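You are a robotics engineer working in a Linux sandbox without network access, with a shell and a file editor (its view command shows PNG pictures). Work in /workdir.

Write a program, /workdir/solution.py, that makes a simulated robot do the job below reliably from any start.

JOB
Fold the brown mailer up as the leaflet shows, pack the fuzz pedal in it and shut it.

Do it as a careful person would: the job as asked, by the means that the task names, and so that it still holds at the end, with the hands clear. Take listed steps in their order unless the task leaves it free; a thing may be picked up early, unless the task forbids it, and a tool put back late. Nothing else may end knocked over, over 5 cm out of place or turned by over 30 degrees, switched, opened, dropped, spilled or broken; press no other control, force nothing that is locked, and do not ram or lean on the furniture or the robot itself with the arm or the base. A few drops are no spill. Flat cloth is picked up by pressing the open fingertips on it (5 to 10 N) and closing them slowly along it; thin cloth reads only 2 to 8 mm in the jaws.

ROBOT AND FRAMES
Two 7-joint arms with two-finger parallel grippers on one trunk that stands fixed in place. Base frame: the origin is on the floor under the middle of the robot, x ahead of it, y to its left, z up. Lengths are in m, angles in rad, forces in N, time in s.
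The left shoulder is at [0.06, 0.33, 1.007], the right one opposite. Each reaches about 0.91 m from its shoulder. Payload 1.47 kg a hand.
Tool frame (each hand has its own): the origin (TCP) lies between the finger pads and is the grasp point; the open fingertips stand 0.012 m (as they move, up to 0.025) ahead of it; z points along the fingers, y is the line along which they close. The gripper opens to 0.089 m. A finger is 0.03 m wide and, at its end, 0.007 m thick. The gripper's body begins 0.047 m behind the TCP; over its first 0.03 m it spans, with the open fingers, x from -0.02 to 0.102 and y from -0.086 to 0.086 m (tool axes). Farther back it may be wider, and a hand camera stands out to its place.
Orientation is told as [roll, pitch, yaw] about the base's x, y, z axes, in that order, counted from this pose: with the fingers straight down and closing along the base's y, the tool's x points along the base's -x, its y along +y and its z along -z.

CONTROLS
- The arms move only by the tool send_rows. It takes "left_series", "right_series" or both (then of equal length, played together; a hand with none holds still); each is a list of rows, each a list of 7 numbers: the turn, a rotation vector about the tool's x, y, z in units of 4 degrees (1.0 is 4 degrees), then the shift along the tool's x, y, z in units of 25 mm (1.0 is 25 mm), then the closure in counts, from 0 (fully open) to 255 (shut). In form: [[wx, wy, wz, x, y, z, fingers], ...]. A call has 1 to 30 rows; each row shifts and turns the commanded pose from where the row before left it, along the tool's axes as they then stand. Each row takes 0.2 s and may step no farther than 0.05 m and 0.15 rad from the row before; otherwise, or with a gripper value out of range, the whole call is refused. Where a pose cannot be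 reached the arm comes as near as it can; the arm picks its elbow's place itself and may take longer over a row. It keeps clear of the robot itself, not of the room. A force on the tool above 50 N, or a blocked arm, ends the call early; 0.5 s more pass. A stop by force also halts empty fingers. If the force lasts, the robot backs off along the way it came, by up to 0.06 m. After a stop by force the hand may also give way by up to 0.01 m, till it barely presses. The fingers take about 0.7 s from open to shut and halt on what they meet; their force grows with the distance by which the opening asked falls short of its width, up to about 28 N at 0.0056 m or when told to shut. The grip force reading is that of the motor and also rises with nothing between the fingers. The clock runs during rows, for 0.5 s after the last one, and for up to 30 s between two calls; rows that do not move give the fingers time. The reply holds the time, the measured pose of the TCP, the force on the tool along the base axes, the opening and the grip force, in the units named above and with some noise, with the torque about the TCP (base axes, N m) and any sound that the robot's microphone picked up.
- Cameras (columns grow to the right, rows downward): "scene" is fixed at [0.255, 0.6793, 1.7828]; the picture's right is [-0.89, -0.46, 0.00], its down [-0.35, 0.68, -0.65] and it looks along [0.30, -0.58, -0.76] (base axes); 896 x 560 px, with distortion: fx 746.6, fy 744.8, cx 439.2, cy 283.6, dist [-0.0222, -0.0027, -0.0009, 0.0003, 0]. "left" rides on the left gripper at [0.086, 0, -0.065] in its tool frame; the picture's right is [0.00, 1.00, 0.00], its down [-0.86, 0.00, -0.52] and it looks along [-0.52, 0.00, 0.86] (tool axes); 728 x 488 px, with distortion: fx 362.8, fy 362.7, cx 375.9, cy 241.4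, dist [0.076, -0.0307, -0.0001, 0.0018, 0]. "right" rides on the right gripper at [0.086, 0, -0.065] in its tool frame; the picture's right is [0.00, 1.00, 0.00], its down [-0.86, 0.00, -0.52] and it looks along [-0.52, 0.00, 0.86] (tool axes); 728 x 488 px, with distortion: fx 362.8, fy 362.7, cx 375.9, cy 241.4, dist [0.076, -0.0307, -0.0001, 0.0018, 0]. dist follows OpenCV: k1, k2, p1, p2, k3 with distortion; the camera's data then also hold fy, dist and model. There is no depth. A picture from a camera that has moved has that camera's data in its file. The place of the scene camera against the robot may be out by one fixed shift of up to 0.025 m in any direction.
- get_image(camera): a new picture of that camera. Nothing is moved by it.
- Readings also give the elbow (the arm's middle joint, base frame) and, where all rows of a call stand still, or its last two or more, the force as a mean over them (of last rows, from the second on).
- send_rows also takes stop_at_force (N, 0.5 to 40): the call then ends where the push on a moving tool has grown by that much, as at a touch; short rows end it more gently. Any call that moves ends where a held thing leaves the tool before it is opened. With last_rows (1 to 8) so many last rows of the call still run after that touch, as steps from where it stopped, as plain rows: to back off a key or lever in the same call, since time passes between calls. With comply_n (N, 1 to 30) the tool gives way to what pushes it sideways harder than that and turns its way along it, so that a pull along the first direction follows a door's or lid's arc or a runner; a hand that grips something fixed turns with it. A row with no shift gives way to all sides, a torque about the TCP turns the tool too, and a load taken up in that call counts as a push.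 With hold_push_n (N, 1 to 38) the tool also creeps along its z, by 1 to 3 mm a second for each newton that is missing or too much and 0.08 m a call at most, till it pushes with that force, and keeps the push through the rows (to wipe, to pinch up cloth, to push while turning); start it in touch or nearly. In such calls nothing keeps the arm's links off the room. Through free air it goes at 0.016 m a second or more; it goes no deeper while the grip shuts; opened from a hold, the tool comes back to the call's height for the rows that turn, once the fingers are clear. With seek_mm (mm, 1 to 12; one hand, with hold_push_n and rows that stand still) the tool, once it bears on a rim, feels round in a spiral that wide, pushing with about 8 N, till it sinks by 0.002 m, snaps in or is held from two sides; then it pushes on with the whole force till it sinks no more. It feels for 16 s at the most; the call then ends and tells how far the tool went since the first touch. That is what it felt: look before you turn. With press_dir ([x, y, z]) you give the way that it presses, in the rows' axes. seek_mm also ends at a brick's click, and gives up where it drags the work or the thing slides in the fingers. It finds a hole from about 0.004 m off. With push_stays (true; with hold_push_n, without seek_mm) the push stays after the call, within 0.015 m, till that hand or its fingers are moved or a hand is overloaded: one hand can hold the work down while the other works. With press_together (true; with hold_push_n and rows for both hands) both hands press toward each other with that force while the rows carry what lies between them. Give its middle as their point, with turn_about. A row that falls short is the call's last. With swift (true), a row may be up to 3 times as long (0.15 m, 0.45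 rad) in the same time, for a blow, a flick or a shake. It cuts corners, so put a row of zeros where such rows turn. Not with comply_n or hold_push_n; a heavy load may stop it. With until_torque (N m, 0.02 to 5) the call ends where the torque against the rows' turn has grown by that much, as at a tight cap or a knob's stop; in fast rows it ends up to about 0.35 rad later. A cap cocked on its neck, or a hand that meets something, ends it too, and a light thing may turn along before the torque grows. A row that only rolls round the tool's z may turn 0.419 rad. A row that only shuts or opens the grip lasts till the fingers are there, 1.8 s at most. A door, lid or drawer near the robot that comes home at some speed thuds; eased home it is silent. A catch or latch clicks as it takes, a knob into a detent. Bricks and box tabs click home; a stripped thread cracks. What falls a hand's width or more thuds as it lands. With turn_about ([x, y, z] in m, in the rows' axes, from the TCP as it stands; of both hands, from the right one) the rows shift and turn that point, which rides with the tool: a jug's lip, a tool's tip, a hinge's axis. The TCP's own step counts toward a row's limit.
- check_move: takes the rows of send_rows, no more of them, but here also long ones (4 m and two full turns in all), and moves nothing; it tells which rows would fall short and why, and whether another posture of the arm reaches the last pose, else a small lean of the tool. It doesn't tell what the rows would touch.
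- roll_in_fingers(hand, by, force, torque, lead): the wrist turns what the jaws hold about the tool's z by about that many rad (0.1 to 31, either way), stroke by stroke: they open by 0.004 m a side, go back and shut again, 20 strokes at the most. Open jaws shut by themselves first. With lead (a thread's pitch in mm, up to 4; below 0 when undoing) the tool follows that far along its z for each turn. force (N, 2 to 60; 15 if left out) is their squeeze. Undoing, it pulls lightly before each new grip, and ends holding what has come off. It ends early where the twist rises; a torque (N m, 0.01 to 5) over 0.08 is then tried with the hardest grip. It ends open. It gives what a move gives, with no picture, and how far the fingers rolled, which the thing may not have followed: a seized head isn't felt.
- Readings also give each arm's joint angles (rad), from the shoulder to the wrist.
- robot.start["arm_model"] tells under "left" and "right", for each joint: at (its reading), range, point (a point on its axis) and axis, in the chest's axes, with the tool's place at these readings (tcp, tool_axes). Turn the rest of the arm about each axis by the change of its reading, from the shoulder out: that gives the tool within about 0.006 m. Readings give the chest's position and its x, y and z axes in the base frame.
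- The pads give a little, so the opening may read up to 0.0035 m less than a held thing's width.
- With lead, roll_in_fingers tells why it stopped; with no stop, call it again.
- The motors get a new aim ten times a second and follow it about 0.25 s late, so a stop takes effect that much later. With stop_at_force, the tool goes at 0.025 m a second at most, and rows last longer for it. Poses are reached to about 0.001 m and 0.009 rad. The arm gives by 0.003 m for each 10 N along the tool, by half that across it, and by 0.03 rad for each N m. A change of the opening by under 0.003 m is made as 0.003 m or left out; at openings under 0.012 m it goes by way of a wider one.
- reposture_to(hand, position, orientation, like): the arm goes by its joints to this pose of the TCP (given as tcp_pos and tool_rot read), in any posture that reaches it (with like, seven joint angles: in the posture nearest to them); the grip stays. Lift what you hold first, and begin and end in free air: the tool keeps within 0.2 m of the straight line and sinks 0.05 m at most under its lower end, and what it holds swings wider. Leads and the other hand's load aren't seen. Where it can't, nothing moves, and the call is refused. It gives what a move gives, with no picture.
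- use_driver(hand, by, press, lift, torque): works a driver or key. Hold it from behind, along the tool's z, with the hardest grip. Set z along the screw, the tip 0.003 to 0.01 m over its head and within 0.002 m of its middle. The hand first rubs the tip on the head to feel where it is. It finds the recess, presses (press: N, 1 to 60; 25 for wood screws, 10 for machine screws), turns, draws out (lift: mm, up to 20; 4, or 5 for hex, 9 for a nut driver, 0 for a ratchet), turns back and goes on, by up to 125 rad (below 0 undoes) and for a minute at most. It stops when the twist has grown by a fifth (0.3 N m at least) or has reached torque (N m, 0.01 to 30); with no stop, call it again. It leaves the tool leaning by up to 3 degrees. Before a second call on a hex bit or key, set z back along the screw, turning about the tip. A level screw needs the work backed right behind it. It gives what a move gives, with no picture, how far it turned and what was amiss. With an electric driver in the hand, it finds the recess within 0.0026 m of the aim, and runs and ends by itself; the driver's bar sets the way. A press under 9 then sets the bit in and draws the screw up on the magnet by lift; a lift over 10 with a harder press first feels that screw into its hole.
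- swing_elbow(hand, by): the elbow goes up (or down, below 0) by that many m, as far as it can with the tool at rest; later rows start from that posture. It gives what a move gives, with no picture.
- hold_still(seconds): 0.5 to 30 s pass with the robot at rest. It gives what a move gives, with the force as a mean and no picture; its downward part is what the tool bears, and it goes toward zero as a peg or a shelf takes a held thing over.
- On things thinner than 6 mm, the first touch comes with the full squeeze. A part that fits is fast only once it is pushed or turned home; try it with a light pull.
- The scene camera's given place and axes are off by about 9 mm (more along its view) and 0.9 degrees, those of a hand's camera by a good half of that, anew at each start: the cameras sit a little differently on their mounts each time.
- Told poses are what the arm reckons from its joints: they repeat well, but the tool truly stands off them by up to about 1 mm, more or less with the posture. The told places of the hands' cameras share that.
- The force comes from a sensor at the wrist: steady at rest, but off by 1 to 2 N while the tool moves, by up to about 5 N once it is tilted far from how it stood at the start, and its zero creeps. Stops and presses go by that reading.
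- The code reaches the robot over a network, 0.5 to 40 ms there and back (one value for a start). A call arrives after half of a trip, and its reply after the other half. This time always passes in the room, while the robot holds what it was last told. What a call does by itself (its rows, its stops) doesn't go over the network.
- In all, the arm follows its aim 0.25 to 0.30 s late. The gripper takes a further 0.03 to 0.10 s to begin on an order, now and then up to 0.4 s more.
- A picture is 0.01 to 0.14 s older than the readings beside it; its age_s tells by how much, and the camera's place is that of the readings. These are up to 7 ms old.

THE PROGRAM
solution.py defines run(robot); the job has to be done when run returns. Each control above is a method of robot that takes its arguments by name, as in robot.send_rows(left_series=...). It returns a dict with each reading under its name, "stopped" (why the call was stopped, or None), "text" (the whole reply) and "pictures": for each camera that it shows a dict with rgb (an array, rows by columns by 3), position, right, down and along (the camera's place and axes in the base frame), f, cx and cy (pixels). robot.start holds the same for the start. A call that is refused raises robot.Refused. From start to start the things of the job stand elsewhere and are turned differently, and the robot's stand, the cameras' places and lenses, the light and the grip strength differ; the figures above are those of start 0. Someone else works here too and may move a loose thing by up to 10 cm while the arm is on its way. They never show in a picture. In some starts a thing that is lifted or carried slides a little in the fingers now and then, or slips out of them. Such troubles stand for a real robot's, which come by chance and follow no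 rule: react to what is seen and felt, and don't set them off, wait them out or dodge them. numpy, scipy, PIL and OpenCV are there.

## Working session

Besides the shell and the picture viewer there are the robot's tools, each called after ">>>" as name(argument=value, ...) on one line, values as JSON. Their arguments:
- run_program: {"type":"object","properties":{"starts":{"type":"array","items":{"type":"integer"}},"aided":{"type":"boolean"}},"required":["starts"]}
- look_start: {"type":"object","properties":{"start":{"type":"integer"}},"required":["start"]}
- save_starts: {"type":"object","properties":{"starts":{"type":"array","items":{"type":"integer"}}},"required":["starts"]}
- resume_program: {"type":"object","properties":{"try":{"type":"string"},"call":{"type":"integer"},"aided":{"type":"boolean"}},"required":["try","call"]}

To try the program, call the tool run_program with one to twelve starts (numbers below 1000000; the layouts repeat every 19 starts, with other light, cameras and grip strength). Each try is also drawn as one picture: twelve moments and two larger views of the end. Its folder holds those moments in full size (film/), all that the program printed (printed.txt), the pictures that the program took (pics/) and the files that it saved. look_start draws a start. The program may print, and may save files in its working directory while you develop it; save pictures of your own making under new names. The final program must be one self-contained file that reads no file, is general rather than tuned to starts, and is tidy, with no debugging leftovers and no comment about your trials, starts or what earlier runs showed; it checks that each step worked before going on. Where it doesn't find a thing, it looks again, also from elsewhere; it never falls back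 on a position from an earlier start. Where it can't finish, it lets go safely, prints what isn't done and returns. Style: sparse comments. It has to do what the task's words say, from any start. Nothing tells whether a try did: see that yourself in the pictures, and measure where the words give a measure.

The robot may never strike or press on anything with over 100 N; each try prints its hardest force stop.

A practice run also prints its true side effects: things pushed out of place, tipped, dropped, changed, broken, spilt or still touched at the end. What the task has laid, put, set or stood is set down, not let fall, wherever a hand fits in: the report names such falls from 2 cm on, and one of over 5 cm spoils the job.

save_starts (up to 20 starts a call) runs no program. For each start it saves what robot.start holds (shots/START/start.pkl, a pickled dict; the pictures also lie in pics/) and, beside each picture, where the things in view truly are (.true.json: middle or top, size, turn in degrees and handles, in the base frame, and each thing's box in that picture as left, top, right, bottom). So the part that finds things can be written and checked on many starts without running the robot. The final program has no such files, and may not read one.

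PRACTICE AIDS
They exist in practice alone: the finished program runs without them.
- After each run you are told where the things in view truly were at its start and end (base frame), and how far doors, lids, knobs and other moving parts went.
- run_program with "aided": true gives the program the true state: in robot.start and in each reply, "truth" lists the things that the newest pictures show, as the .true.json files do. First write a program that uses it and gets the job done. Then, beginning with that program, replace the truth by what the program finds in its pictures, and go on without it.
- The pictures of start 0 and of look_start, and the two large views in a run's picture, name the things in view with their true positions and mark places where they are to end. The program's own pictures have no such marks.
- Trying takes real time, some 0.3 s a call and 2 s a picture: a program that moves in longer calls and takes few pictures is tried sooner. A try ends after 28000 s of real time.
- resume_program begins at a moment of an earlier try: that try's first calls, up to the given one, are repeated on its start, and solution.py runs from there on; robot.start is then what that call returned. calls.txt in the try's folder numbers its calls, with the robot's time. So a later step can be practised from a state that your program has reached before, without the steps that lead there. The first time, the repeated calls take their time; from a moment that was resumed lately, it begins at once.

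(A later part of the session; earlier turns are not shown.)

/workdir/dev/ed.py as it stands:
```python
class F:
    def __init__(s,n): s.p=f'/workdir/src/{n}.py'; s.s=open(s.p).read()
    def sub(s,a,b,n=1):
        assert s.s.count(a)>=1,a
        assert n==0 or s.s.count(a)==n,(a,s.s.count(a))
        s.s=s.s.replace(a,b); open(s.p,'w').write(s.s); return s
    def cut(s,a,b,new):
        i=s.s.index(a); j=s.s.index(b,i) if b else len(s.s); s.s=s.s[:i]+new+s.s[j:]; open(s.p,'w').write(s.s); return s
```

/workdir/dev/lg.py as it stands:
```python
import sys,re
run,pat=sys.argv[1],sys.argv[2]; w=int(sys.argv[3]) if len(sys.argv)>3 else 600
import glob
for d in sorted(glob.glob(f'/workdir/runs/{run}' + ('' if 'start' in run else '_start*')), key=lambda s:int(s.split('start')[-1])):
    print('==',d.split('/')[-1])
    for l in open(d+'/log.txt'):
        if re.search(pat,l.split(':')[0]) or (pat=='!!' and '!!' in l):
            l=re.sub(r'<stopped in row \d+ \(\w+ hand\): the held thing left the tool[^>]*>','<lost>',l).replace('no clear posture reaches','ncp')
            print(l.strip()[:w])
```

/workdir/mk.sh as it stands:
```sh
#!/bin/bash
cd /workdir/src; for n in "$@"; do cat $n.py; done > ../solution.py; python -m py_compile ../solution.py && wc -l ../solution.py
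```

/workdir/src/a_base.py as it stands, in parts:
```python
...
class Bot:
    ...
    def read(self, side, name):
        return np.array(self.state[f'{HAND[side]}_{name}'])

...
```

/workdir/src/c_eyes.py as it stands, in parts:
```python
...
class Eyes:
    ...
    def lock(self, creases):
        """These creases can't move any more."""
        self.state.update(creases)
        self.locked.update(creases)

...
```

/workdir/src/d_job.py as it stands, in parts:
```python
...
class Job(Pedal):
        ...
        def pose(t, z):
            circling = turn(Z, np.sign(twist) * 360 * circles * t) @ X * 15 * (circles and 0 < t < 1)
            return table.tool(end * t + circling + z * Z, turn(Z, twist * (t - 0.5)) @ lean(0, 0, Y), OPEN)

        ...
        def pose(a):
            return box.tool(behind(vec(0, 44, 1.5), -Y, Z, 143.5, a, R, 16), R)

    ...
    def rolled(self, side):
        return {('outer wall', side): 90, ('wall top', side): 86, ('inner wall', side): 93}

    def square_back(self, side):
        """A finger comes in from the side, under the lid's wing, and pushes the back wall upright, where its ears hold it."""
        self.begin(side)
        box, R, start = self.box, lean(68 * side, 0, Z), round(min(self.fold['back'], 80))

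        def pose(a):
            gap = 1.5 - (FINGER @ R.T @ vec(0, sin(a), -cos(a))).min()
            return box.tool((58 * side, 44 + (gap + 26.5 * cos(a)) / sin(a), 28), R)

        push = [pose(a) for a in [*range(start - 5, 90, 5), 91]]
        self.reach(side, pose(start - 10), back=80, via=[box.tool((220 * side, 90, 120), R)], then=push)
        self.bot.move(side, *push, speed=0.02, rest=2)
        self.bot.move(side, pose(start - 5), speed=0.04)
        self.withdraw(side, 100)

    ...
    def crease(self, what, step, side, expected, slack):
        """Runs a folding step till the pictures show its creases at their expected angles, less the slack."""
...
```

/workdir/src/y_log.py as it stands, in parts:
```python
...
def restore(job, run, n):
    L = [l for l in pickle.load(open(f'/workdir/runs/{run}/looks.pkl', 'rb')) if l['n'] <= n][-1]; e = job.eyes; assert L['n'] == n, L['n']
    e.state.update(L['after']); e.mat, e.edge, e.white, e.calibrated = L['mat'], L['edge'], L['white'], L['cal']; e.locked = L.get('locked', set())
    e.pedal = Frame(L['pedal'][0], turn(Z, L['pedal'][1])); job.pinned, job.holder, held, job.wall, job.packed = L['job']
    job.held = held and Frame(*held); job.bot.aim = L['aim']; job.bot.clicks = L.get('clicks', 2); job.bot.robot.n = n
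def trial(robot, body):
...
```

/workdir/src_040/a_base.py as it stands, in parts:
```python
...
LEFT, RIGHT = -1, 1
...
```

```bash
cd /workdir; cat src/b_see.py src/c_eyes.py; cat src/y_log.py src/z5.py src/z6.py
```

```text
def both_sides(half):
    return half + [(-u, v) for u, v in half[::-1]]


def slab(outline, height):
    """Lower and upper rim of a flat piece, with a point every few mm."""
    corners = np.array(outline, float)
    rim = np.vstack([np.linspace(a, b, int(norm(b - a) / 5) + 1, endpoint=False)
                     for a, b in zip(corners, np.roll(corners, -1, 0))])
    return np.array([np.c_[rim, np.full(len(rim), z)] for z in (0, height)])


def blank_panels():
    """For each panel: the one it hangs on, its crease (point, direction) and its shape on the flat blank, in mm.
    The first axis runs to the right, the second toward the lid."""
    panels = {
        'floor': (None, (0, 0), X, both_sides([(75.5, -44), (75.5, 44)])),
        'front': ('floor', (0, -44), -X, both_sides([(4, -89.8), (8.7, -93.5), (10.7, -99.7), (73.3, -99.7), (73.3, -44)])),
        'back': ('floor', (0, 44), X, both_sides([(73.3, 44), (73.3, 99)])),
        'lid': ('back', (0, 99), X, both_sides([(66, 99), (66, 184)])),
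        'tuck': ('lid', (0, 184), X, both_sides([(60.7, 184), (60.7, 212), (58.5, 220.5), (53, 227.6), (46, 231.7), (38, 233.3)]))}
    ear = [(72.3, 47.5), (113.1, 47.5), (113.1, 81.4), (87, 97), (72.3, 97.8)]
    right = {
        'outer wall': ('floor', 75.5, [(75.5, -46.1), (131, -46.1), (131, 46.1), (75.5, 46.1)]),
        'wall top': ('outer wall', 131, [(131, -44), (137.2, -44), (137.2, 44), (131, 44)]),
        'inner wall': ('wall top', 137.2, [(137.2, -41.7), (191.4, -39.1), (191.4, -10), (194, -8), (194, 8),
                                           (191.4, 10), (191.4, 39.1), (137.2, 41.7)]),
        'front ear': ('front', 72.3, [(u, -v) for u, v in ear]),
        'back ear': ('back', 72.3, ear),
        'wing': ('lid', 64.5, [(64.5, 101), (76, 103.9), (87, 109.8), (97, 118.3), (105, 128.4), (111.3, 139),
                               (111.3, 162), (64.5, 178.7)])}
    for side in HAND:
        for name, (parent, crease, outline) in right.items():
            panels[name, side] = ((parent, side) if parent in right else parent, (side * crease, 0), -side * Y,
                                  [(side * u, v) for u, v in outline])
    return {name: (parent, vec(*point, 1.5), axis, slab(outline, 3)) for name, (parent, point, axis, outline) in panels.items()}


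PANELS = blank_panels()
CREASES = list(PANELS)[1:]
PEDAL = slab(both_sides([(43, -21.5), (45, -19.5), (45, 19.5), (43, 21.5)]), 21).reshape(-1, 3)
PEDAL_ON_ITS_SIDE = PEDAL * (1, 21 / 43, 43 / 21)
CARD_TONE = 0.76


def frame_of(state):
    return Frame((state['x'], state['y'], state['z']), turn(Z, state['yaw']))


def mailer_shape(state):
    frames, shape = {None: frame_of(state)}, []
    for name, (parent, point, axis, rims) in PANELS.items():
        frames[name] = frames[parent].moved((0, 0, 0), turn(axis, state.get(name, 0)), point)
        shape.append(frames[name].at(rims))
    return shape


def sample(image, at, outside=0):
    at = np.clip(at, -9, 9999).astype(np.float32)
    return cv2.remap(image, at[..., 0], at[..., 1], cv2.INTER_LINEAR, borderValue=outside)


class Shot:
    """A picture of a hand's camera, with white as 1. The errors of the camera's mount are part of a state."""

    def __init__(self, side, picture, white):
        self.side, self.picture = side, picture
        rgb = np.float32(picture['rgb'] / white)
        fine = cv2.GaussianBlur(rgb, (0, 0), 0.6)
        self.red, self.rest = fine[..., 0], fine[..., 1:].mean(2)
        self.rgb = cv2.GaussianBlur(rgb, (0, 0), 1.0) + 0.01
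        r, g, b = np.moveaxis(self.rgb, 2, 0)
        self.tone = (g + b) / (2 * r)
        self.orange = np.float32((g < 0.76 * r) & (r - g > 1.3 * (g - b)) & (r - g < 3.2 * (g - b)) & (r > 0.25))
        self.blue = np.float32((b > 1.3 * r) & (b > 1.08 * g) & (b > 0.25))
        self.brown = np.float32((g > 0.76 * r) & (self.tone < CARD_TONE + 0.05) & (g > b) & (r > 0.15))
        self.votes = self.brown - ((self.tone > 0.94) & (b > 0.3))

    def camera(self, state):
        error = np.array([state[self.side, i] for i in range(6)])
        R = np.column_stack([self.picture[name] for name in ('right', 'down', 'along')])
        return self.picture['position'] + R @ error[:3], R @ spin(error[3:])

    def project(self, points, state):
        picture, (position, R) = self.picture, self.camera(state)
        x, y, z = np.moveaxis((points - position) @ R, -1, 0)
        x, y = (np.clip(a / np.maximum(z, 0.01), -1.4, 1.4) for a in (x, y))
        k1, k2, p1, p2, k3 = picture['dist']
        r2 = np.minimum(x * x + y * y, 2)
        scale = 1 + r2 * (k1 + r2 * (k2 + r2 * k3))
        u, v = x * scale + 2 * p1 * x * y + p2 * (r2 + 2 * x * x), y * scale + p1 * (r2 + 2 * y * y) + 2 * p2 * x * y
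        return np.stack([picture['f'] * u + picture['cx'], picture['fy'] * v + picture['cy']], -1)

    def cover(self, shape, state):
        mask = np.zeros(self.red.shape, np.uint8)
        for rims in shape:
            low, high = self.project(rims, state)
            for t in np.linspace(0, 1, int(np.clip(np.abs(high - low).max(), 2, 40))):
                cv2.fillPoly(mask, [np.int32(8 * (low + t * (high - low)))], 1, shift=3)
        return mask

    def conflict(self, shape, state):
        """How much mat shows inside the shape, and how much card just outside it."""
        mask = self.cover(shape, state)
        inner, near, far = cv2.erode(mask, np.ones((5, 5))), *(cv2.dilate(mask, np.ones((n, n))) for n in (7, 27))
        return ((self.blue * inner).sum() + (self.brown * (far - near)).sum()) / ((far - near).sum() + 1)

    def edges(self, shape, state, reach):
        """Points of the shape's outline, their outward directions, and how far out the picture has that edge."""
        mask = self.cover(shape, state)
        own = (mask > 0) & (np.abs(self.tone - CARD_TONE) < 0.12)
        if own.sum() < 200:
            return np.zeros((3, 0), int), np.zeros((0, 2)), np.zeros(0)
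        level, contrast = np.median(self.red[own]), self.rest - np.median(self.tone[own]) * self.red
        starts = np.cumsum([0] + [rims.shape[1] for rims in shape])
        first = np.arange(starts[-1])
        second = first + 1
        second[starts[1:] - 1] = starts[:-1]
        at = self.project(np.concatenate(shape, 1), state)
        along = (at[:, second] - at[:, first]).mean(0)
        long = np.linalg.norm(along, axis=1) > 1.2
        first, second, along = (np.concatenate([a[long], b[long]]) for a, b in ((first, first), (second, second), (along, -along)))
        out = along[:, ::-1] * (1, -1) / np.linalg.norm(along, axis=1)[:, None]
        rim = ((at[1, first] - at[0, first]) * out).sum(1) > 0
        points = np.array([rim, first, second])
        middle = (at[points[0], first] + at[points[0], second]) / 2
        free = sample(mask, middle[:, None] + out[:, None] * vec(2, 3.5, 5)[:, None], 1).max(1) == 0
        points, out, middle = points[:, free], out[free], middle[free]
        if not free.any():
            return points, out, np.zeros(0)
        steps = np.arange(-reach - 2.5, reach + 2.6, 0.5)
        line = sample(contrast, middle[:, None] + out[:, None] * steps[:, None], np.nan)
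        line = np.lib.stride_tricks.sliding_window_view(line, 11, axis=1)
        inner, outer = line[..., 0], line[..., -1]
        good = (outer > 0.12 * level) & (np.abs(inner) < 0.35 * outer)
        score = np.where(good, (line[..., 6] - line[..., 4]) / (1 + (steps[5:-5] / reach) ** 2), 0)
        best = score.argmax(1)
        line = line[np.arange(len(best)), best]
        share = (line - line[:, :1]) / np.maximum(line[:, -1:] - line[:, :1], 1e-3)
        offset = steps[5:-5][best] + 2.75 - 0.5 * share.sum(1)
        return points, out, np.where(score.max(1) > 0.02 * level, offset, np.nan)


def fit(shots, state, spread):
    """Fits the mailer's outline to the pictures by the values named in spread. Also gives the share of it that then agrees."""
    state, names, sigma = dict(state), list(spread), np.array(list(spread.values()), float)
    prior = np.array([state[name] for name in names])

    def across(state):
        points, parts = np.concatenate(mailer_shape(state), 1), []
        for shot, ((rim, first, second), out, _) in zip(shots, found):
            parts.append((shot.project((points[rim, first] + points[rim, second]) / 2, state) * out).sum(1))
        return np.concatenate(parts)[seen]

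    for reach in (16, 10, 6, 4, 3, 3):
        shape = mailer_shape(state)
        found = [shot.edges(shape, state, reach) for shot in shots]
        offset = np.concatenate([edge[2] for edge in found])
        seen = np.isfinite(offset)
        now, offset = across(state), offset[seen]
        J = np.column_stack([(across({**state, name: state[name] + 0.01 * s}) - now) * 100 for name, s in zip(names, sigma)])
        drift, step = (np.array([state[name] for name in names]) - prior) / sigma, np.zeros(len(names))
        for _ in range(6):
            weight = 0.4 / (1 + ((offset - J @ step) / (reach / 4)) ** 2) ** 2
            step = np.linalg.solve(J.T * weight @ J + np.eye(len(names)), J.T * weight @ offset - drift)
        state.update(zip(names, prior + (drift + step) * sigma))
    return state, (np.abs(offset - J @ step) < 1.2).sum() / (len(seen) + 30)


MOUNTS = {(side, i): 0.005 if i < 3 else 0.01 for side in HAND for i in range(6)}
PLACE = {'x': 0.01, 'y': 0.01, 'yaw': 3}


class Eyes:
    """Keeps what is known of the mailer (its place and the angles of its creases), the pedal and the table."""

    def __init__(self, robot):
        self.robot, self.white, self.calibrated, self.locked = robot, {}, False, set()
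        # The table's height starts as a guess: it is fitted to the pictures and then felt.
        self.state = {'x': 0.55, 'y': 0.05, 'z': 0.73, 'yaw': 0, **dict.fromkeys([*CREASES, *MOUNTS], 0)}
        self.pedal = self.mat = self.edge = None

    def lock(self, creases):
        """These creases can't move any more."""
        self.state.update(creases)
        self.locked.update(creases)

    def shoot(self, side):
        picture = self.robot.get_image(camera=HAND[side])['pictures'][HAND[side]]
        if side not in self.white:
            rgb = cv2.GaussianBlur(np.float32(picture['rgb']), (0, 0), 1.0)
            self.white[side] = np.median(rgb[rgb.min(2) >= np.percentile(rgb.min(2), 93)], 0)
        return Shot(side, picture, self.white[side])

    def from_above(self, shots, name, grid):
        return np.array([sample(getattr(shot, name), shot.project(grid, self.state)) for shot in shots])

    def search(self, shots, radius):
        """The likeliest places of the mailer, folded as it is, within this radius of where it was."""
        shape = mailer_shape({**self.state, 'x': 0, 'y': 0, 'yaw': 0})
        points = np.concatenate([0.8 * rims[1] + 0.2 * rims[1].mean(0) for rims in shape])[::8]
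        votes = [cv2.GaussianBlur(shot.votes, (0, 0), 3) for shot in shots]

        def ranked(x, y, yaws, radius, step):
            steps = np.arange(-radius, radius + step / 2, step)
            spots, rows = plane(x + steps, y + steps, 0).reshape(-1, 3), []
            for yaw in yaws:
                cloud = spots[:, None] + points @ turn(Z, yaw).T
                score = sum(sample(v, shot.project(cloud, self.state)).sum(1) for shot, v in zip(shots, votes))
                rows.append((score.max(), *spots[score.argmax(), :2], yaw))
            return sorted(rows, reverse=True)

        rough = ranked(self.state['x'], self.state['y'], range(0, 360, 10), radius, 0.02)[:6]
        fine = [ranked(x, y, yaw + np.arange(-6, 7, 3), 0.02, 0.005)[0] for _, x, y, yaw in rough]
        return [{**self.state, 'x': x, 'y': y, 'yaw': wrap(yaw)} for _, x, y, yaw in fine]

    def settle(self, shots, state, doubt, spread):
        """Fits the mailer from this state on, trying all angles for the creases in doubt. Gives quality and state."""
        def score(name, angle):
            shape = mailer_shape({**state, name: angle})
            return sum((shot.cover(shape, state) * shot.votes).sum() for shot in shots) - 10 * abs(angle - state[name])

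        spread = {**PLACE, **spread, **dict.fromkeys(doubt, 6)}
        state, agree = fit(shots, state, spread)
        for name in 2 * list(doubt):
            angle = max(range(-60 if name == 'lid' else 0, 97, 6), key=lambda a: score(name, a))
            if score(name, angle) > score(name, state[name]) + 150:
                state, agree = fit(shots, {**state, name: angle}, spread)
        conflict = np.mean([shot.conflict(mailer_shape(state), state) for shot in shots])
        return agree * max(0, 1 - 4 * conflict), state

    def find_mailer(self, shots, doubt=(), radius=0.14):
        """Updates the state. Creases in doubt come with another angle to try. Returns whether the pictures agree."""
        doubt = {name: angle for name, angle in dict(doubt).items() if name not in self.locked}
        spread = {name: 3 if self.state[name] else 0.5 for name in CREASES if name not in self.locked}
        if not self.calibrated:
            self.state.update(dict.fromkeys(MOUNTS, 0))
            spread.update(MOUNTS, z=0.0002 if self.mat else 0.02)
        fits = [self.settle(shots, self.state, doubt, spread)] if self.mat else []
        if doubt and fits[0][0] < 0.6:
            fits.append(self.settle(shots, {**self.state, **doubt}, doubt, spread))
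        if max((quality for quality, _ in fits), default=0) < 0.35:
            fits += [self.settle(shots, state, doubt, spread) for state in self.search(shots, radius)]
        quality, state = max(fits, key=lambda f: f[0])
        if quality > 0.2:
            self.state.update({name: value for name, value in state.items() if self.state[name] or name not in CREASES or name in doubt})
        return quality > 0.2

    def calibrate(self, shots):
        """Finds the errors of the cameras' mounts from views of the blank from several sides."""
        state, agree = fit(shots, self.state, {**PLACE, **MOUNTS})
        self.calibrated = max(shot.conflict(mailer_shape(state), state) for shot in shots) < 0.06 and agree > 0.4
        if self.calibrated:
            self.state.update(state)
            self.find_edge(shots)

    def find_mat(self, shots):
        xs, ys = (self.state[name] + np.arange(-0.6, 0.6, 0.002) for name in 'xy')
        grid = plane(xs, ys, self.state['z'])
        blue = cv2.morphologyEx(np.uint8(self.from_above(shots, 'blue', grid).max(0) > 0.5), cv2.MORPH_OPEN, np.ones((5, 5)))
        both = blue.copy()
        for rims in mailer_shape(self.state):
            cv2.fillPoly(both, [np.int32((rims[0, :, 1::-1] - (ys[0], xs[0])) / 0.002)], 1)
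        labels = cv2.connectedComponents(cv2.dilate(both, np.ones((5, 5))))[1]
        spots = grid[(labels == labels[300, 300]) & (blue > 0), :2]
        if len(spots) > 10000:
            self.mat = np.percentile(spots, [0.1, 99.9], axis=0).tolist()
        return self.mat and self.find_edge(shots)

    def find_edge(self, shots):
        """The table's near edge is where the pale strip in front of the mat ends."""
        (front, right), (_, left) = self.mat
        xs = front + 0.01 - np.arange(0, 0.1, 0.0005)
        rgb = self.from_above(shots, 'rgb', plane(xs, np.arange(right, left, 0.004), self.state['z'] - 0.002))
        seen = (rgb.max(3) > 0).sum((0, 2))
        pale = ((rgb.min(3) > 0.55) & (rgb.min(3) > 0.88 * rgb.max(3))).sum((0, 2)) / (seen + 10)
        end = np.argmax((pale < pale[:60].max() / 2) & (np.arange(len(xs)) > pale[:60].argmax()))
        if pale[:60].max() > 0.1 and end and seen[end:end + 6].min() > 20:
            self.edge = float(xs[end])
        return self.edge

    def find_pedal(self, shots):
        """Fits the pedal's body to the extents of an orange blob. Returns whether it was seen."""
        (front, right), (back, left) = self.mat
        table = self.state['z']
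        grid = plane(np.arange(front - 0.08, back + 0.12, 0.0015), np.arange(right - 0.08, left + 0.08, 0.0015), table + 0.02)
        around = np.array([(cos(a), sin(a), 0) for a in range(0, 360, 10)]).T

        def misfit(place, body, eye, extents):
            rays = Frame((*place[:2], table), turn(Z, place[2])).at(body) - eye
            return 1000 * (((eye + rays * (table + 0.02 - eye[2]) / rays[:, 2:]) @ around).max(0) - extents)

        fits = []
        for shot, orange in zip(shots, self.from_above(shots, 'orange', grid)):
            mask = cv2.morphologyEx(np.uint8(orange > 0.5), cv2.MORPH_OPEN, np.ones((3, 3)))
            count, labels = cv2.connectedComponents(cv2.morphologyEx(mask, cv2.MORPH_CLOSE, np.ones((5, 5))))
            for label in np.flatnonzero(np.bincount(labels.ravel(), minlength=count) > 500)[1:]:
                blob, eye = grid[labels == label], shot.camera(self.state)[0]
                (x, y), (a, b), yaw = cv2.minAreaRect(np.float32(blob[:, :2]))
                for body, handicap in ((PEDAL, 0), (PEDAL_ON_ITS_SIDE, 1)):
                    found = least_squares(misfit, (x, y, yaw + 90 * (b > a)), x_scale=(0.001, 0.001, 1), loss='soft_l1',
                                          args=(body, eye, (blob @ around).max(0)))
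                    fits.append((np.abs(found.fun).mean() + handicap, *found.x))
        error, x, y, yaw = min(fits, default=[np.inf] * 4)
        if error < 4:
            self.pedal = Frame((x, y, table), turn(Z, yaw))
        return error < 4


import sys, pickle, json
KEYS = {'front wall': 'front', 'back wall': 'back', 'lid': 'lid', 'tuck flap': 'tuck'}
for s_, n_ in HAND.items():
    KEYS.update({n_ + ' ' + a.replace('wing', 'lid wing'): (a, s_) for a in ('wing', 'front ear', 'back ear', 'outer wall', 'wall top', 'inner wall')})
def short(k): return k[0].upper() if isinstance(k, str) else HAND[k[1]][0] + {'wall top': 'T'}.get(k[0], k[0][0].upper())
KNOWN = {}; LOG = open('log.txt', 'w')
def log(*a): print(*a, file=LOG, flush=True)
def note_truth(r):
    t = r.get('truth') or []
    for x in (t['things'] if isinstance(t, dict) else t): KNOWN[x['name']] = x
def true_state():
    m = KNOWN['brown mailer']
    return dict(x=m['centre'][0], y=m['centre'][1], yaw=m['yaw'], **{}) | {v: KNOWN['brown mailer ' + k]['now'] for k, v in KEYS.items() if 'brown mailer ' + k in KNOWN}
class Spy:
    """dev only: logs calls, truth changes and joints"""
    def __init__(s, robot):
        s.r = robot; s.start = dict(robot.start); s.start = s.start if 'left_tcp_pos' in s.start else dict(robot.hold_still(seconds=0.5)); s.n = 0; s.last = {}; s.Refused = robot.Refused; s.fn = None; s.q = []; s.line = []; s.fmax = {}; s.t = 0; s.pics = []
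        if not s.start.get('arm_model'): s.start['arm_model'] = pickle.load(open('/workdir/shots/0/start.pkl', 'rb'))['arm_model']
        note_truth(s.start)
    def step(s):
        f = sys._getframe(2); names = []
        while f:
            if isinstance(f.f_locals.get('self'), Job): names.append(f.f_code.co_name)
            f = f.f_back
        names = [n for n in names if n not in ('make_tray', 'work', 'attempt', 'crease', 'checked', 'close', '<lambda>', 'square_up', 'begin')][::-1]
        if len(names) > 1 and names[0] in ('lay_out', 'pack') and names[1] not in ('home', 'shot', 'carry', 'release'): return names[1]
        return names[0] if names else '-'
    def flush(s):
        if s.fn: log(f'{s.n0}-{s.n} t{s.t:.0f} {s.fn}:', ' '.join(s.line), '| F', *[f'{h[0]}{v:.0f}' for h, v in s.fmax.items()])
        s.line = []; s.fmax = {}; s.n0 = s.n + 1
    def __getattr__(s, name):
        def call(**k):
            fn = s.step()
            if fn != s.fn: s.flush(); s.fn = fn
            r = getattr(s.r, name)(**k)
            if name == 'check_move':
                if 'short' in r['text']: s.line.append('{' + re.sub(r' \(1 is at the shoulder\)|hand would fall short|row [\d, ]+', '', r['text'])[:90] + '}')
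                return r
            s.n += 1; note_truth(r); s.t = r.get('time_s', s.t)
            ch = []
            if name == 'get_image': s.pics.append(s.n)
            if 'brown mailer' in KNOWN:
                for key, v in true_state().items():
                    if key in CREASES and abs(v - s.last.get(key, 0)) > 6: ch.append(f'{short(key)}{v:.0f}'); s.last[key] = v
                m = KNOWN['brown mailer']; b = np.r_[np.array(m['centre']) * 1000, m['yaw']]
                if np.abs(b - s.last.get('b', 0)).max() > 2.1: ch.append('@%.0f,%.0f,%.0f/%.0f' % tuple(b)); s.last['b'] = b
            if 'fuzz pedal' in KNOWN:
                m = KNOWN['fuzz pedal']; b = np.r_[np.array(m['centre']) * 1000, m['yaw'], m['tilt']]
                if np.abs(b - s.last.get('p', 0)).max() > 3: ch.append('P%.0f,%.0f,%.0f/%.0f/%.0f' % tuple(b)); s.last['p'] = b
            for h in HAND.values():
                if (h + '_series' in k and name == 'send_rows') or k.get('hand') == h:
                    s.fmax[h] = max(s.fmax.get(h, 0), norm(r[h + '_contact_force']))
                    s.q.append((s.n, fn, h, *[np.round(r[h + a], 4).tolist() for a in ('_tcp_pos', '_tool_rot', '_joint angles', '_contact_force', '_grip_width')]))
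            keep = [l for l in r.get('text', '').split('\n') if l and not l.startswith(('left_', 'right_', 'chest', 'time_s', 'left joints allow', 'right joints allow'))]
            if keep and name != 'get_image': ch.append('<' + ('touch' if 'as much as was asked' in ' '.join(keep) else ' | '.join(keep)[:110]) + '>')
            if ch: s.line.append(f'[{s.n}]' + ','.join(ch))
            return r
        return call
    def done(s):
        s.flush(); json.dump(s.q, open('q.json', 'w'))
def restore(job, run, n):
    L = [l for l in pickle.load(open(f'/workdir/runs/{run}/looks.pkl', 'rb')) if l['n'] <= n][-1]; e = job.eyes; assert L['n'] == n, L['n']
    e.state.update(L['after']); e.mat, e.edge, e.white, e.calibrated = L['mat'], L['edge'], L['white'], L['cal']; e.locked = L.get('locked', set())
    e.pedal = Frame(L['pedal'][0], turn(Z, L['pedal'][1])); job.pinned, job.holder, held, job.wall, job.packed = L['job']
    job.held = held and Frame(*held); job.bot.aim = L['aim']; job.bot.clicks = L.get('clicks', 2); job.bot.robot.n = n
def trial(robot, body):
    spy = Spy(robot); job = Job(spy); eyes = job.eyes; looks = []
    fm, fp, cal, settle = eyes.find_mailer, eyes.find_pedal, eyes.calibrate, eyes.settle; Q = []
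    def err(doubt=()):
        if 'brown mailer' not in KNOWN: return ''
        t = true_state(); e = eyes.state
        return '%.0f,%.0f/%.1f' % (1000 * (e['x'] - t['x']), 1000 * (e['y'] - t['y']), wrap(e['yaw'] - t['yaw'])) + ''.join(
            f' {short(k)}={e[k]:.0f}({t[k]:.0f})' for k in CREASES if k in t and (k in doubt or (isinstance(k, str) and abs(e[k] - t[k]) > 3.5)))
    def settle2(*a): r = settle(*a); Q.append(r[0]); return r
    def keep(kind, shots, before, doubt=()):
        looks.append(dict(n=spy.n, kind=kind, calls=spy.pics[-len(shots):], sides=[s.side for s in shots], before=before, after=dict(eyes.state), doubt=list(doubt), truth=true_state() if KNOWN else None,
                          mat=eyes.mat, edge=eyes.edge, white=eyes.white, cal=eyes.calibrated, pedal=eyes.pedal and (eyes.pedal.origin, eyes.pedal.yaw), job=(job.pinned, job.holder, job.held and (job.held.origin, job.held.R), job.wall, job.packed), aim=dict(job.bot.aim), clicks=job.bot.clicks, locked=set(eyes.locked)))
        pickle.dump(looks, open('looks.pkl', 'wb'))
    def fm2(shots, doubt=(), **k):
        Q.clear(); b = dict(eyes.state); ok = fm(shots, doubt, **k); spy.line.append(f'(q{max(Q):.2f}{"*" * (len(Q) > 1)} {err(doubt)})'); keep('m', shots, b, doubt); return ok
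    def fp2(shots):
        ok = fp(shots); p = KNOWN.get('fuzz pedal')
        spy.line.append('(p-)' if not ok else '(p%.0f,%.0f/%.0f)' % (*(1000 * (eyes.pedal.origin - p['centre'])[:2]), wrap(2 * (eyes.pedal.yaw - p['yaw'])) / 2) if p else '(p)'); return ok
    def cal2(shots):
        b = dict(eyes.state); cal(shots); spy.line.append(f'(cal{len(shots)} {eyes.calibrated} {err()} z{eyes.state["z"]:.4f} edge{eyes.edge:.3f})'); keep('c', shots, b)
    eyes.find_mailer, eyes.find_pedal, eyes.calibrate, eyes.settle = fm2, fp2, cal2, settle2
    def print2(*a): spy.line.append('!!' + ' '.join(map(str, a))[:200]); sys.stdout.write(f'[{spy.n}] ' + ' '.join(map(str, a))[:200] + '\n')
    globals()['print'] = lambda *a, **k: __import__('builtins').print(*a, **k) if k else print2(*a)
    try: body(job); print('END ok', spy.t)
    except Trouble as e: print('TROUBLE', e)
    finally: spy.done()
def run(robot): trial(robot, lambda j: j.work())
def run(robot): trial(robot, lambda j: j.attempt('lay out', j.lay_out))
```

```bash
cd /workdir
python dev/lg.py 040_start0 '.' 300 | tail -22; sed -n 245,258p runs/040_start0/calls.txt | cut -c1-200
cat > src/z9.py <<'E'
def body(j):
    restore(j, '040_start0', 252)
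    j.eyes.lock({**j.rolled(LEFT), **j.rolled(RIGHT), 'front': 90})
    j.crease('square the back wall', j.square_back, LEFT, {'back': 90}, 7)
    j.eyes.lock({'back': 89.5})
    j.crease('bend back the lid', j.open_lid, LEFT, {'lid': -43}, 8)
def run(robot): trial(robot, body)
E
./mk.sh a_base b_see c_eyes d_job y_log z9
```

```text
277-283 t565 open_lid: [280]B54,L-43 [281]L-20 | F l1
284-288 t574 see: (q0.35* 13,-1/-0.1 F=70(90) B=77(54) L=-48(-20)) | F l1
289-295 t589 pack:  | F r1 l1
296-302 t600 pick: (p1,-1/0) [302]P633,-202,760/-163/0 | F r2
303-307 t613 pack: [303]P461,-156,767/91/0 [304]P461,-155,824/91/0 [305]P458,5,822/91/0 (q0.27* 15,-0/-0.3 F=73(90) B=77(54) L=-50(-20)) [307]P460,5,761/91/0 | F r2
308-311 t620 set_down: [309]P461,5,749/91/0,<touch> | F r2
312-312 t622 pack:  | F r1
313-317 t627 see: (q0.49 14,-1/-0.3 F=75(90) B=77(54) L=-48(-20)) (p-1,3/-2) | F r0
318-335 t656 fold_tuck: (q0.50 13,-0/-0.3 F=76(90) B=76(54) L=-47(-20)) [325]@458,8,740/-89,P471,4,760/89/11 [326]@445,8,740/-90,P457,4,759/89/11 (q0.00* 3,-1/0.0 F=76(89) B=76(54) L=-47(-18)) (q0.09* 2,-1/0.0 F=76(89) B=76(54) L=-47(-18)) (q0.15* 2,-1/0.0 F=76(89) B=76(54) L=-47(-18)) !!Could not y
336-342 t668 let_go: [338]@437,7,731/-91,P454,3,748/88/0 | F l1 r1
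343-347 t676 see: (q0.84 0,-0/0.3 F=88(89) B=57(54) L=-24(-20) T=1(-1)) | F l1
348-368 t720 fold_tuck: (q0.84 0,-0/0.3) (q0.75 -0,-1/0.4) | F r1 l1
369-373 t726 see: (q0.75 -1,-1/0.5 T=-1(-1)) | F l1
374-381 t749 fold_tuck:  | F l1
382-386 t756 see: (q0.74 -0,-0/0.5 T=-1(-1)) !!Could not yet fold the tuck flap: the crease doesn't hold | F l1
387-393 t768 let_go:  | F l1 r1
394-398 t776 see: (q0.86 0,-0/0.4 F=90(90) B=54(54) L=-20(-20) T=-1(-1)) | F l1
399-419 t821 fold_tuck: (q0.81 0,-1/0.6) (q0.75 -1,-0/0.5) | F r2 l1
420-424 t827 see: (q0.75 -0,-0/0.4 T=-2(-1)) | F l1
425-432 t850 fold_tuck:  | F l1
433-437 t856 see: (q0.76 -0,-0/-0.5 T=-1(-1)) !!Could not yet fold the tuck flap: the crease doesn't hold | F l1
438-444 t867 let_go: !!TROUBLE could not fold the tuck flap | F l1 r1
245 387.5 s send_rows
246 389.1 s send_rows
247 392.1 s send_rows
248 395.0 s send_rows
249 398.2 s send_rows
250 400.2 s send_rows
251 401.3 s send_rows
252 403.1 s send_rows
253 405.2 s send_rows
254 406.2 s send_rows
255 407.6 s send_rows
256 407.6 s check_move
257 409.8 s send_rows
258 409.8 s get_image
1450 ../solution.py
```

```bash
cd /workdir; python dev/lg.py 040_start0 '.' 260 | sed -n 22,36p; python - <<'E'
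import pickle
L=open('/workdir/runs/040_start0/calls.txt').read().split('\n')
print(L[:4])
n=0
for l in L:
    p=l.split()
    if not p or not p[0].isdigit(): continue
    if p[-1]!='check_move': n+=1
    if 246<=n<=256: print(n,l)
looks=pickle.load(open('/workdir/runs/040_start0/looks.pkl','rb'))
print([l['n'] for l in looks]); print(looks[-1].keys())
E
```

```text
277-283 t565 open_lid: [280]B54,L-43 [281]L-20 | F l1
284-288 t574 see: (q0.35* 13,-1/-0.1 F=70(90) B=77(54) L=-48(-20)) | F l1
289-295 t589 pack:  | F r1 l1
296-302 t600 pick: (p1,-1/0) [302]P633,-202,760/-163/0 | F r2
303-307 t613 pack: [303]P461,-156,767/91/0 [304]P461,-155,824/91/0 [305]P458,5,822/91/0 (q0.27* 15,-0/-0.3 F=73(90) B=77(54) L=-50(-20)) [307]P460,5,761/91/0 | F r2
308-311 t620 set_down: [309]P461,5,749/91/0,<touch> | F r2
312-312 t622 pack:  | F r1
313-317 t627 see: (q0.49 14,-1/-0.3 F=75(90) B=77(54) L=-48(-20)) (p-1,3/-2) | F r0
318-335 t656 fold_tuck: (q0.50 13,-0/-0.3 F=76(90) B=76(54) L=-47(-20)) [325]@458,8,740/-89,P471,4,760/89/11 [326]@445,8,740/-90,P457,4,759/89/11 (q0.00* 3,-1/0.0 F=76(89) B=76(54) L=-47(-18)) (q0.09* 2,-1/0.0 F=76(89) B=76(54) L=-47(-18)) (q0.15* 2,-1/0.0 F=7
336-342 t668 let_go: [338]@437,7,731/-91,P454,3,748/88/0 | F l1 r1
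343-347 t676 see: (q0.84 0,-0/0.3 F=88(89) B=57(54) L=-24(-20) T=1(-1)) | F l1
348-368 t720 fold_tuck: (q0.84 0,-0/0.3) (q0.75 -0,-1/0.4) | F r1 l1
369-373 t726 see: (q0.75 -1,-1/0.5 T=-1(-1)) | F l1
374-381 t749 fold_tuck:  | F l1
382-386 t756 see: (q0.74 -0,-0/0.5 T=-1(-1)) !!Could not yet fold the tuck flap: the crease doesn't hold | F l1
['1 1.4 s reposture_to', '2 2.6 s send_rows', '3 3.8 s reposture_to', '4 5.0 s send_rows']
246 302 485.8 s send_rows
247 303 486.8 s send_rows
248 304 488.1 s send_rows
248 305 488.1 s check_move
249 306 490.3 s send_rows
250 307 490.3 s get_image
250 308 490.4 s check_move
251 309 492.1 s send_rows
252 310 492.2 s get_image
253 311 493.3 s send_rows
253 312 493.3 s check_move
254 313 499.9 s send_rows
255 314 505.8 s send_rows
256 315 508.4 s send_rows
[6, 16, 24, 41, 49, 58, 81, 93, 104, 114, 119, 131, 150, 158, 167, 188, 211, 219, 228, 252, 264, 275, 287, 306, 316, 321, 330, 332, 334, 346, 351, 359, 372, 385, 397, 402, 410, 423, 436]
dict_keys(['n', 'kind', 'calls', 'sides', 'before', 'after', 'doubt', 'truth', 'mat', 'edge', 'white', 'cal', 'pedal', 'job', 'aim'])
```

>>> resume_program(try="040_start0", call=310, aided=true)

```text
start 0: the program ran to its end; ended at 698 s after 123 calls; force stops 0; side effects: pedal mailer front is still touched; picture: runs/042_start0/film.png
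truly, at the start (base frame, m): brown mailer middle [0.492, -0.023, 0.732], turned -104.0 degrees; fuzz pedal middle [0.633, -0.2, 0.745], turned -163.0 degrees; brown mailer inside top [0.496, -0.024, 0.733], turned -104.0 degrees; brown mailer left front ear middle [0.447, 0.083, 0.732], turned to -0.0 degrees (shut 90.0, open 0.0); brown mailer left outer wall middle [0.518, 0.077, 0.732], turned to -0.0 degrees (shut 90.0, open 0.0); brown mailer left wall top middle [0.525, 0.107, 0.732], turned to -0.0 degrees (shut 90.0, open 0.0); brown mailer left inner wall middle [0.533, 0.136, 0.732], turned to 0.0 degrees (shut 90.0, open 0.0); brown mailer front wall middle [0.423, -0.005, 0.732], turned to -0.0 degrees (shut 90.0, open 0.0); brown mailer left back ear middle [0.583, 0.048, 0.732], turned to 0.0 degrees (shut 90.0, open 0.0); black piano key middle [0.447, 0.286, 0.744], turned -88.0 degrees; brown mailer back wall middle [0.562, -0.041, 0.732], turned to -0.1 degrees (shut 90.0, open 0.0); brown mailer right inner wall middle [0.452, -0.182, 0.732], turned to 0.0 degrees (shut 90.0, open 0.0); brown mailer right wall top middle [0.459, -0.153, 0.732], turned to -0.0 degrees (shut 90.0, open 0.0); brown mailer right front ear middle [0.402, -0.094, 0.732], turned to -0.0 degrees (shut 90.0, open 0.0); brown mailer left lid wing middle [0.65, 0.024, 0.732], turned to -0.0 degrees (shut 90.0, open 0.0); brown mailer right outer wall middle [0.467, -0.123, 0.732], turned to -0.0 degrees (shut 90.0, open 0.0)
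truly, at the end (base frame, m): brown mailer middle [0.449, 0.007, 0.732], turned -89.0 degrees; fuzz pedal middle [0.633, -0.2, 0.745], turned -163.0 degrees; brown mailer inside top [0.453, 0.007, 0.733], turned -89.0 degrees; brown mailer right front ear middle [0.424, -0.066, 0.758], turned to 89.3 degrees (shut 90.0, open 0.0); brown mailer front wall middle [0.405, 0.006, 0.759], turned to 89.6 degrees (shut 90.0, open 0.0); brown mailer right wall top middle [0.45, -0.066, 0.787], turned to 85.5 degrees (shut 90.0, open 0.0); brown mailer right inner wall middle [0.45, -0.062, 0.761], turned to 93.7 degrees (shut 90.0, open 0.0); brown mailer right outer wall middle [0.45, -0.069, 0.759], turned to 89.5 degrees (shut 90.0, open 0.0); brown mailer right back ear middle [0.475, -0.066, 0.758], turned to 89.3 degrees (shut 90.0, open 0.0); brown mailer back wall middle [0.493, 0.007, 0.759], turned to 89.3 degrees (shut 90.0, open 0.0); brown mailer left front ear middle [0.423, 0.079, 0.758], turned to 89.3 degrees (shut 90.0, open 0.0); brown mailer left inner wall middle [0.448, 0.076, 0.761], turned to 93.8 degrees (shut 90.0, open 0.0); brown mailer left wall top middle [0.448, 0.08, 0.787], turned to 85.4 degrees (shut 90.0, open 0.0); brown mailer left outer wall middle [0.448, 0.083, 0.759], turned to 89.5 degrees (shut 90.0, open 0.0); brown mailer lid middle [0.524, 0.008, 0.816], turned to -44.6 degrees (shut 90.0, open 0.0); brown mailer right lid wing middle [0.525, -0.076, 0.816], turned to 0.2 degrees (shut 90.0, open 0.0)
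truly, parts that move: brown mailer left front ear turns from 90 (shut) to 0 (open) degrees: -0 at the start, -10.5 to 149.3 on the way, 89.3 at the end; brown mailer left outer wall turns from 90 (shut) to 0 (open) degrees: -0 at the start, -0.1 to 90.5 on the way, 89.5 at the end; brown mailer left wall top turns from 90 (shut) to 0 (open) degrees: -0 at the start, -0 to 99 on the way, 85.4 at the end; brown mailer left inner wall turns from 90 (shut) to 0 (open) degrees: 0 at the start, 0 to 109.5 on the way, 93.8 at the end; brown mailer front wall turns from 90 (shut) to 0 (open) degrees: -0 at the start, -0 to 140 on the way, 89.6 at the end; brown mailer left back ear turns from 90 (shut) to 0 (open) degrees: 0 at the start, -3 to 146.1 on the way, 89.3 at the end; brown mailer back wall turns from 90 (shut) to 0 (open) degrees: -0.1 at the start, -0.1 to 137 on the way, 89.3 at the end; brown mailer right inner wall turns from 90 (shut) to 0 (open) degrees: 0 at the start, 0 to 108.8 on the way, 93.7 at the end
[282] Could not yet square the back wall: the crease doesn't hold
[353] END ok 698.4
```

```bash
cd /workdir; cat runs/042_start0/log.txt | cut -c1-700
```

```text
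253-260 t513 square_back: [253]F90,B61,lF89,lB89,lO89,lT91,lI88,rF89,rB89,rO90,rT94,rI85,@448,7,732/-89,P633,-200,745/-163/0 [257]B75,@442,9,732/-87 [258]@448,7,732/-89 | F l9
261-267 t524 see: (q0.53* -0,-1/0.0 B=76(75)) | F l1
268-275 t548 square_back: [272]@443,8,732/-88 [273]@448,7,732/-89 | F l7
276-282 t559 see: (q0.53* -1,-1/0.0 B=76(75)) !!Could not yet square the back wall: the crease doesn't hold | F l1
283-289 t573 let_go:  | F l1 r1
290-294 t581 see: (q0.80 -1,-1/-0.4 F=90(90) B=75(75) L=3(2)) | F l1
295-318 t627 square_back: (q0.76 0,-0/-0.4) (q0.60 -1,-1/-0.3) [315]@443,8,732/-88 [316]@449,7,732/-89 | F r1 l7
319-325 t638 see: (q0.53* -1,-1/-0.4 B=75(75)) | F l1
326-333 t660 square_back: [330]@443,8,732/-88 [331]@449,7,732/-89 [332]rT88,rI92 [333]B89 | F l7
334-340 t671 see: (q0.65 -1,-1/-0.5 B=88(89)) | F l1
341-348 t693 open_lid: [345]L-86 [346]L-45 | F l2
349-353 t698 see: (q0.49* -0,-2/-0.4 L=-45(-45)) !!END ok 698.4 | F l1
```

View /workdir/runs/042_start0/film.png

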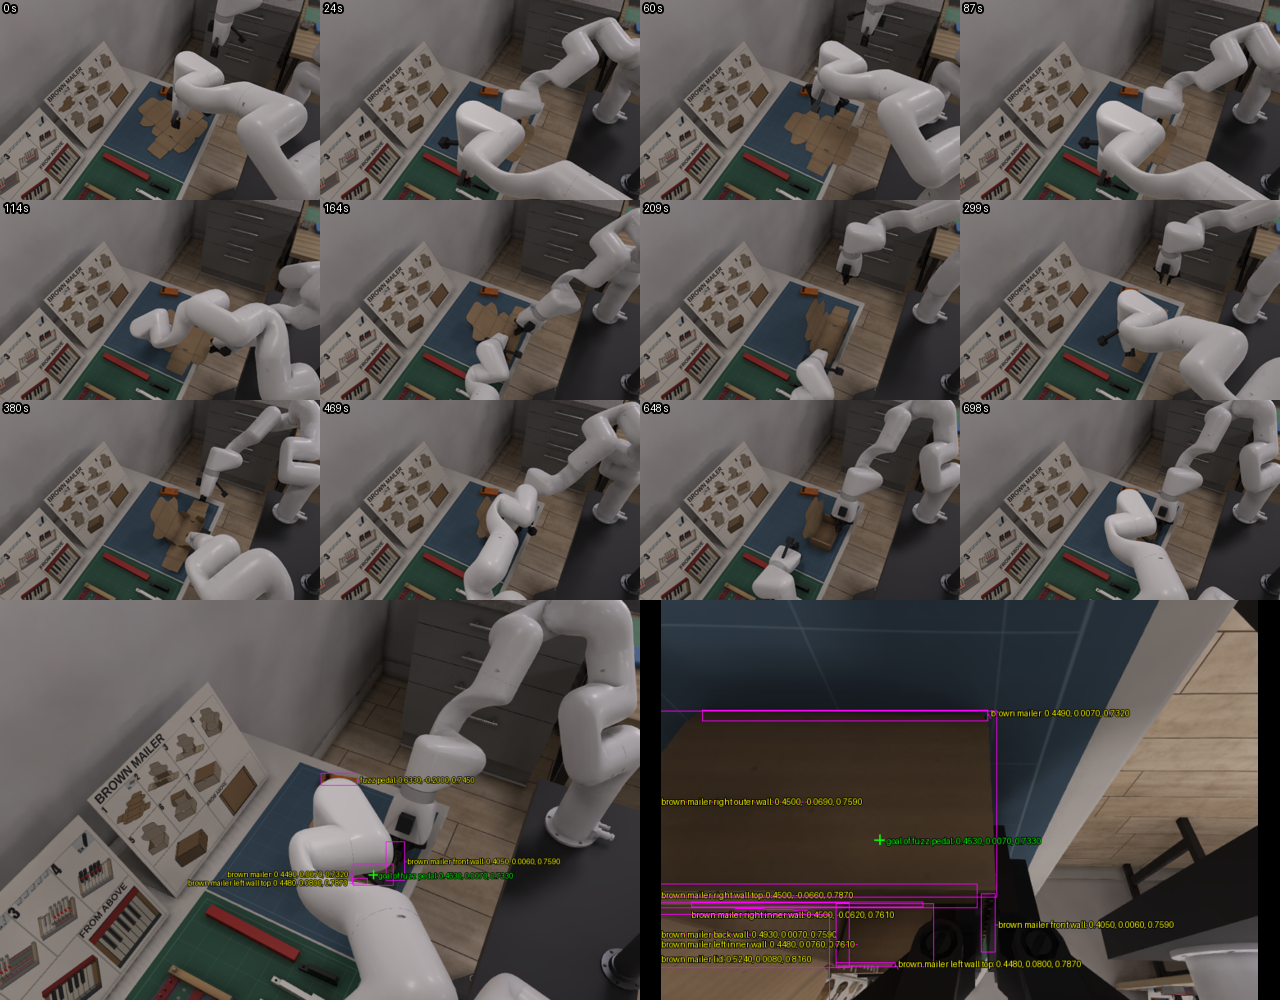

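```bash
cd /workdir; python - <<'E'
exec(open('dev/ed.py').read())
F('d_job').sub("push = [pose(a) for a in [*range(start - 5, 90, 5), 91]]","push = [pose(a) for a in [*range(start - 5, 96, 5), 98]]")
E
grep -n "range(start - 5, 96" src/d_job.py; ./mk.sh a_base b_see c_eyes d_job y_log z5; cp -r src src_043; nproc
```

```text
510:        push = [pose(a) for a in [*range(start - 5, 96, 5), 98]]
1444 ../solution.py
2
```

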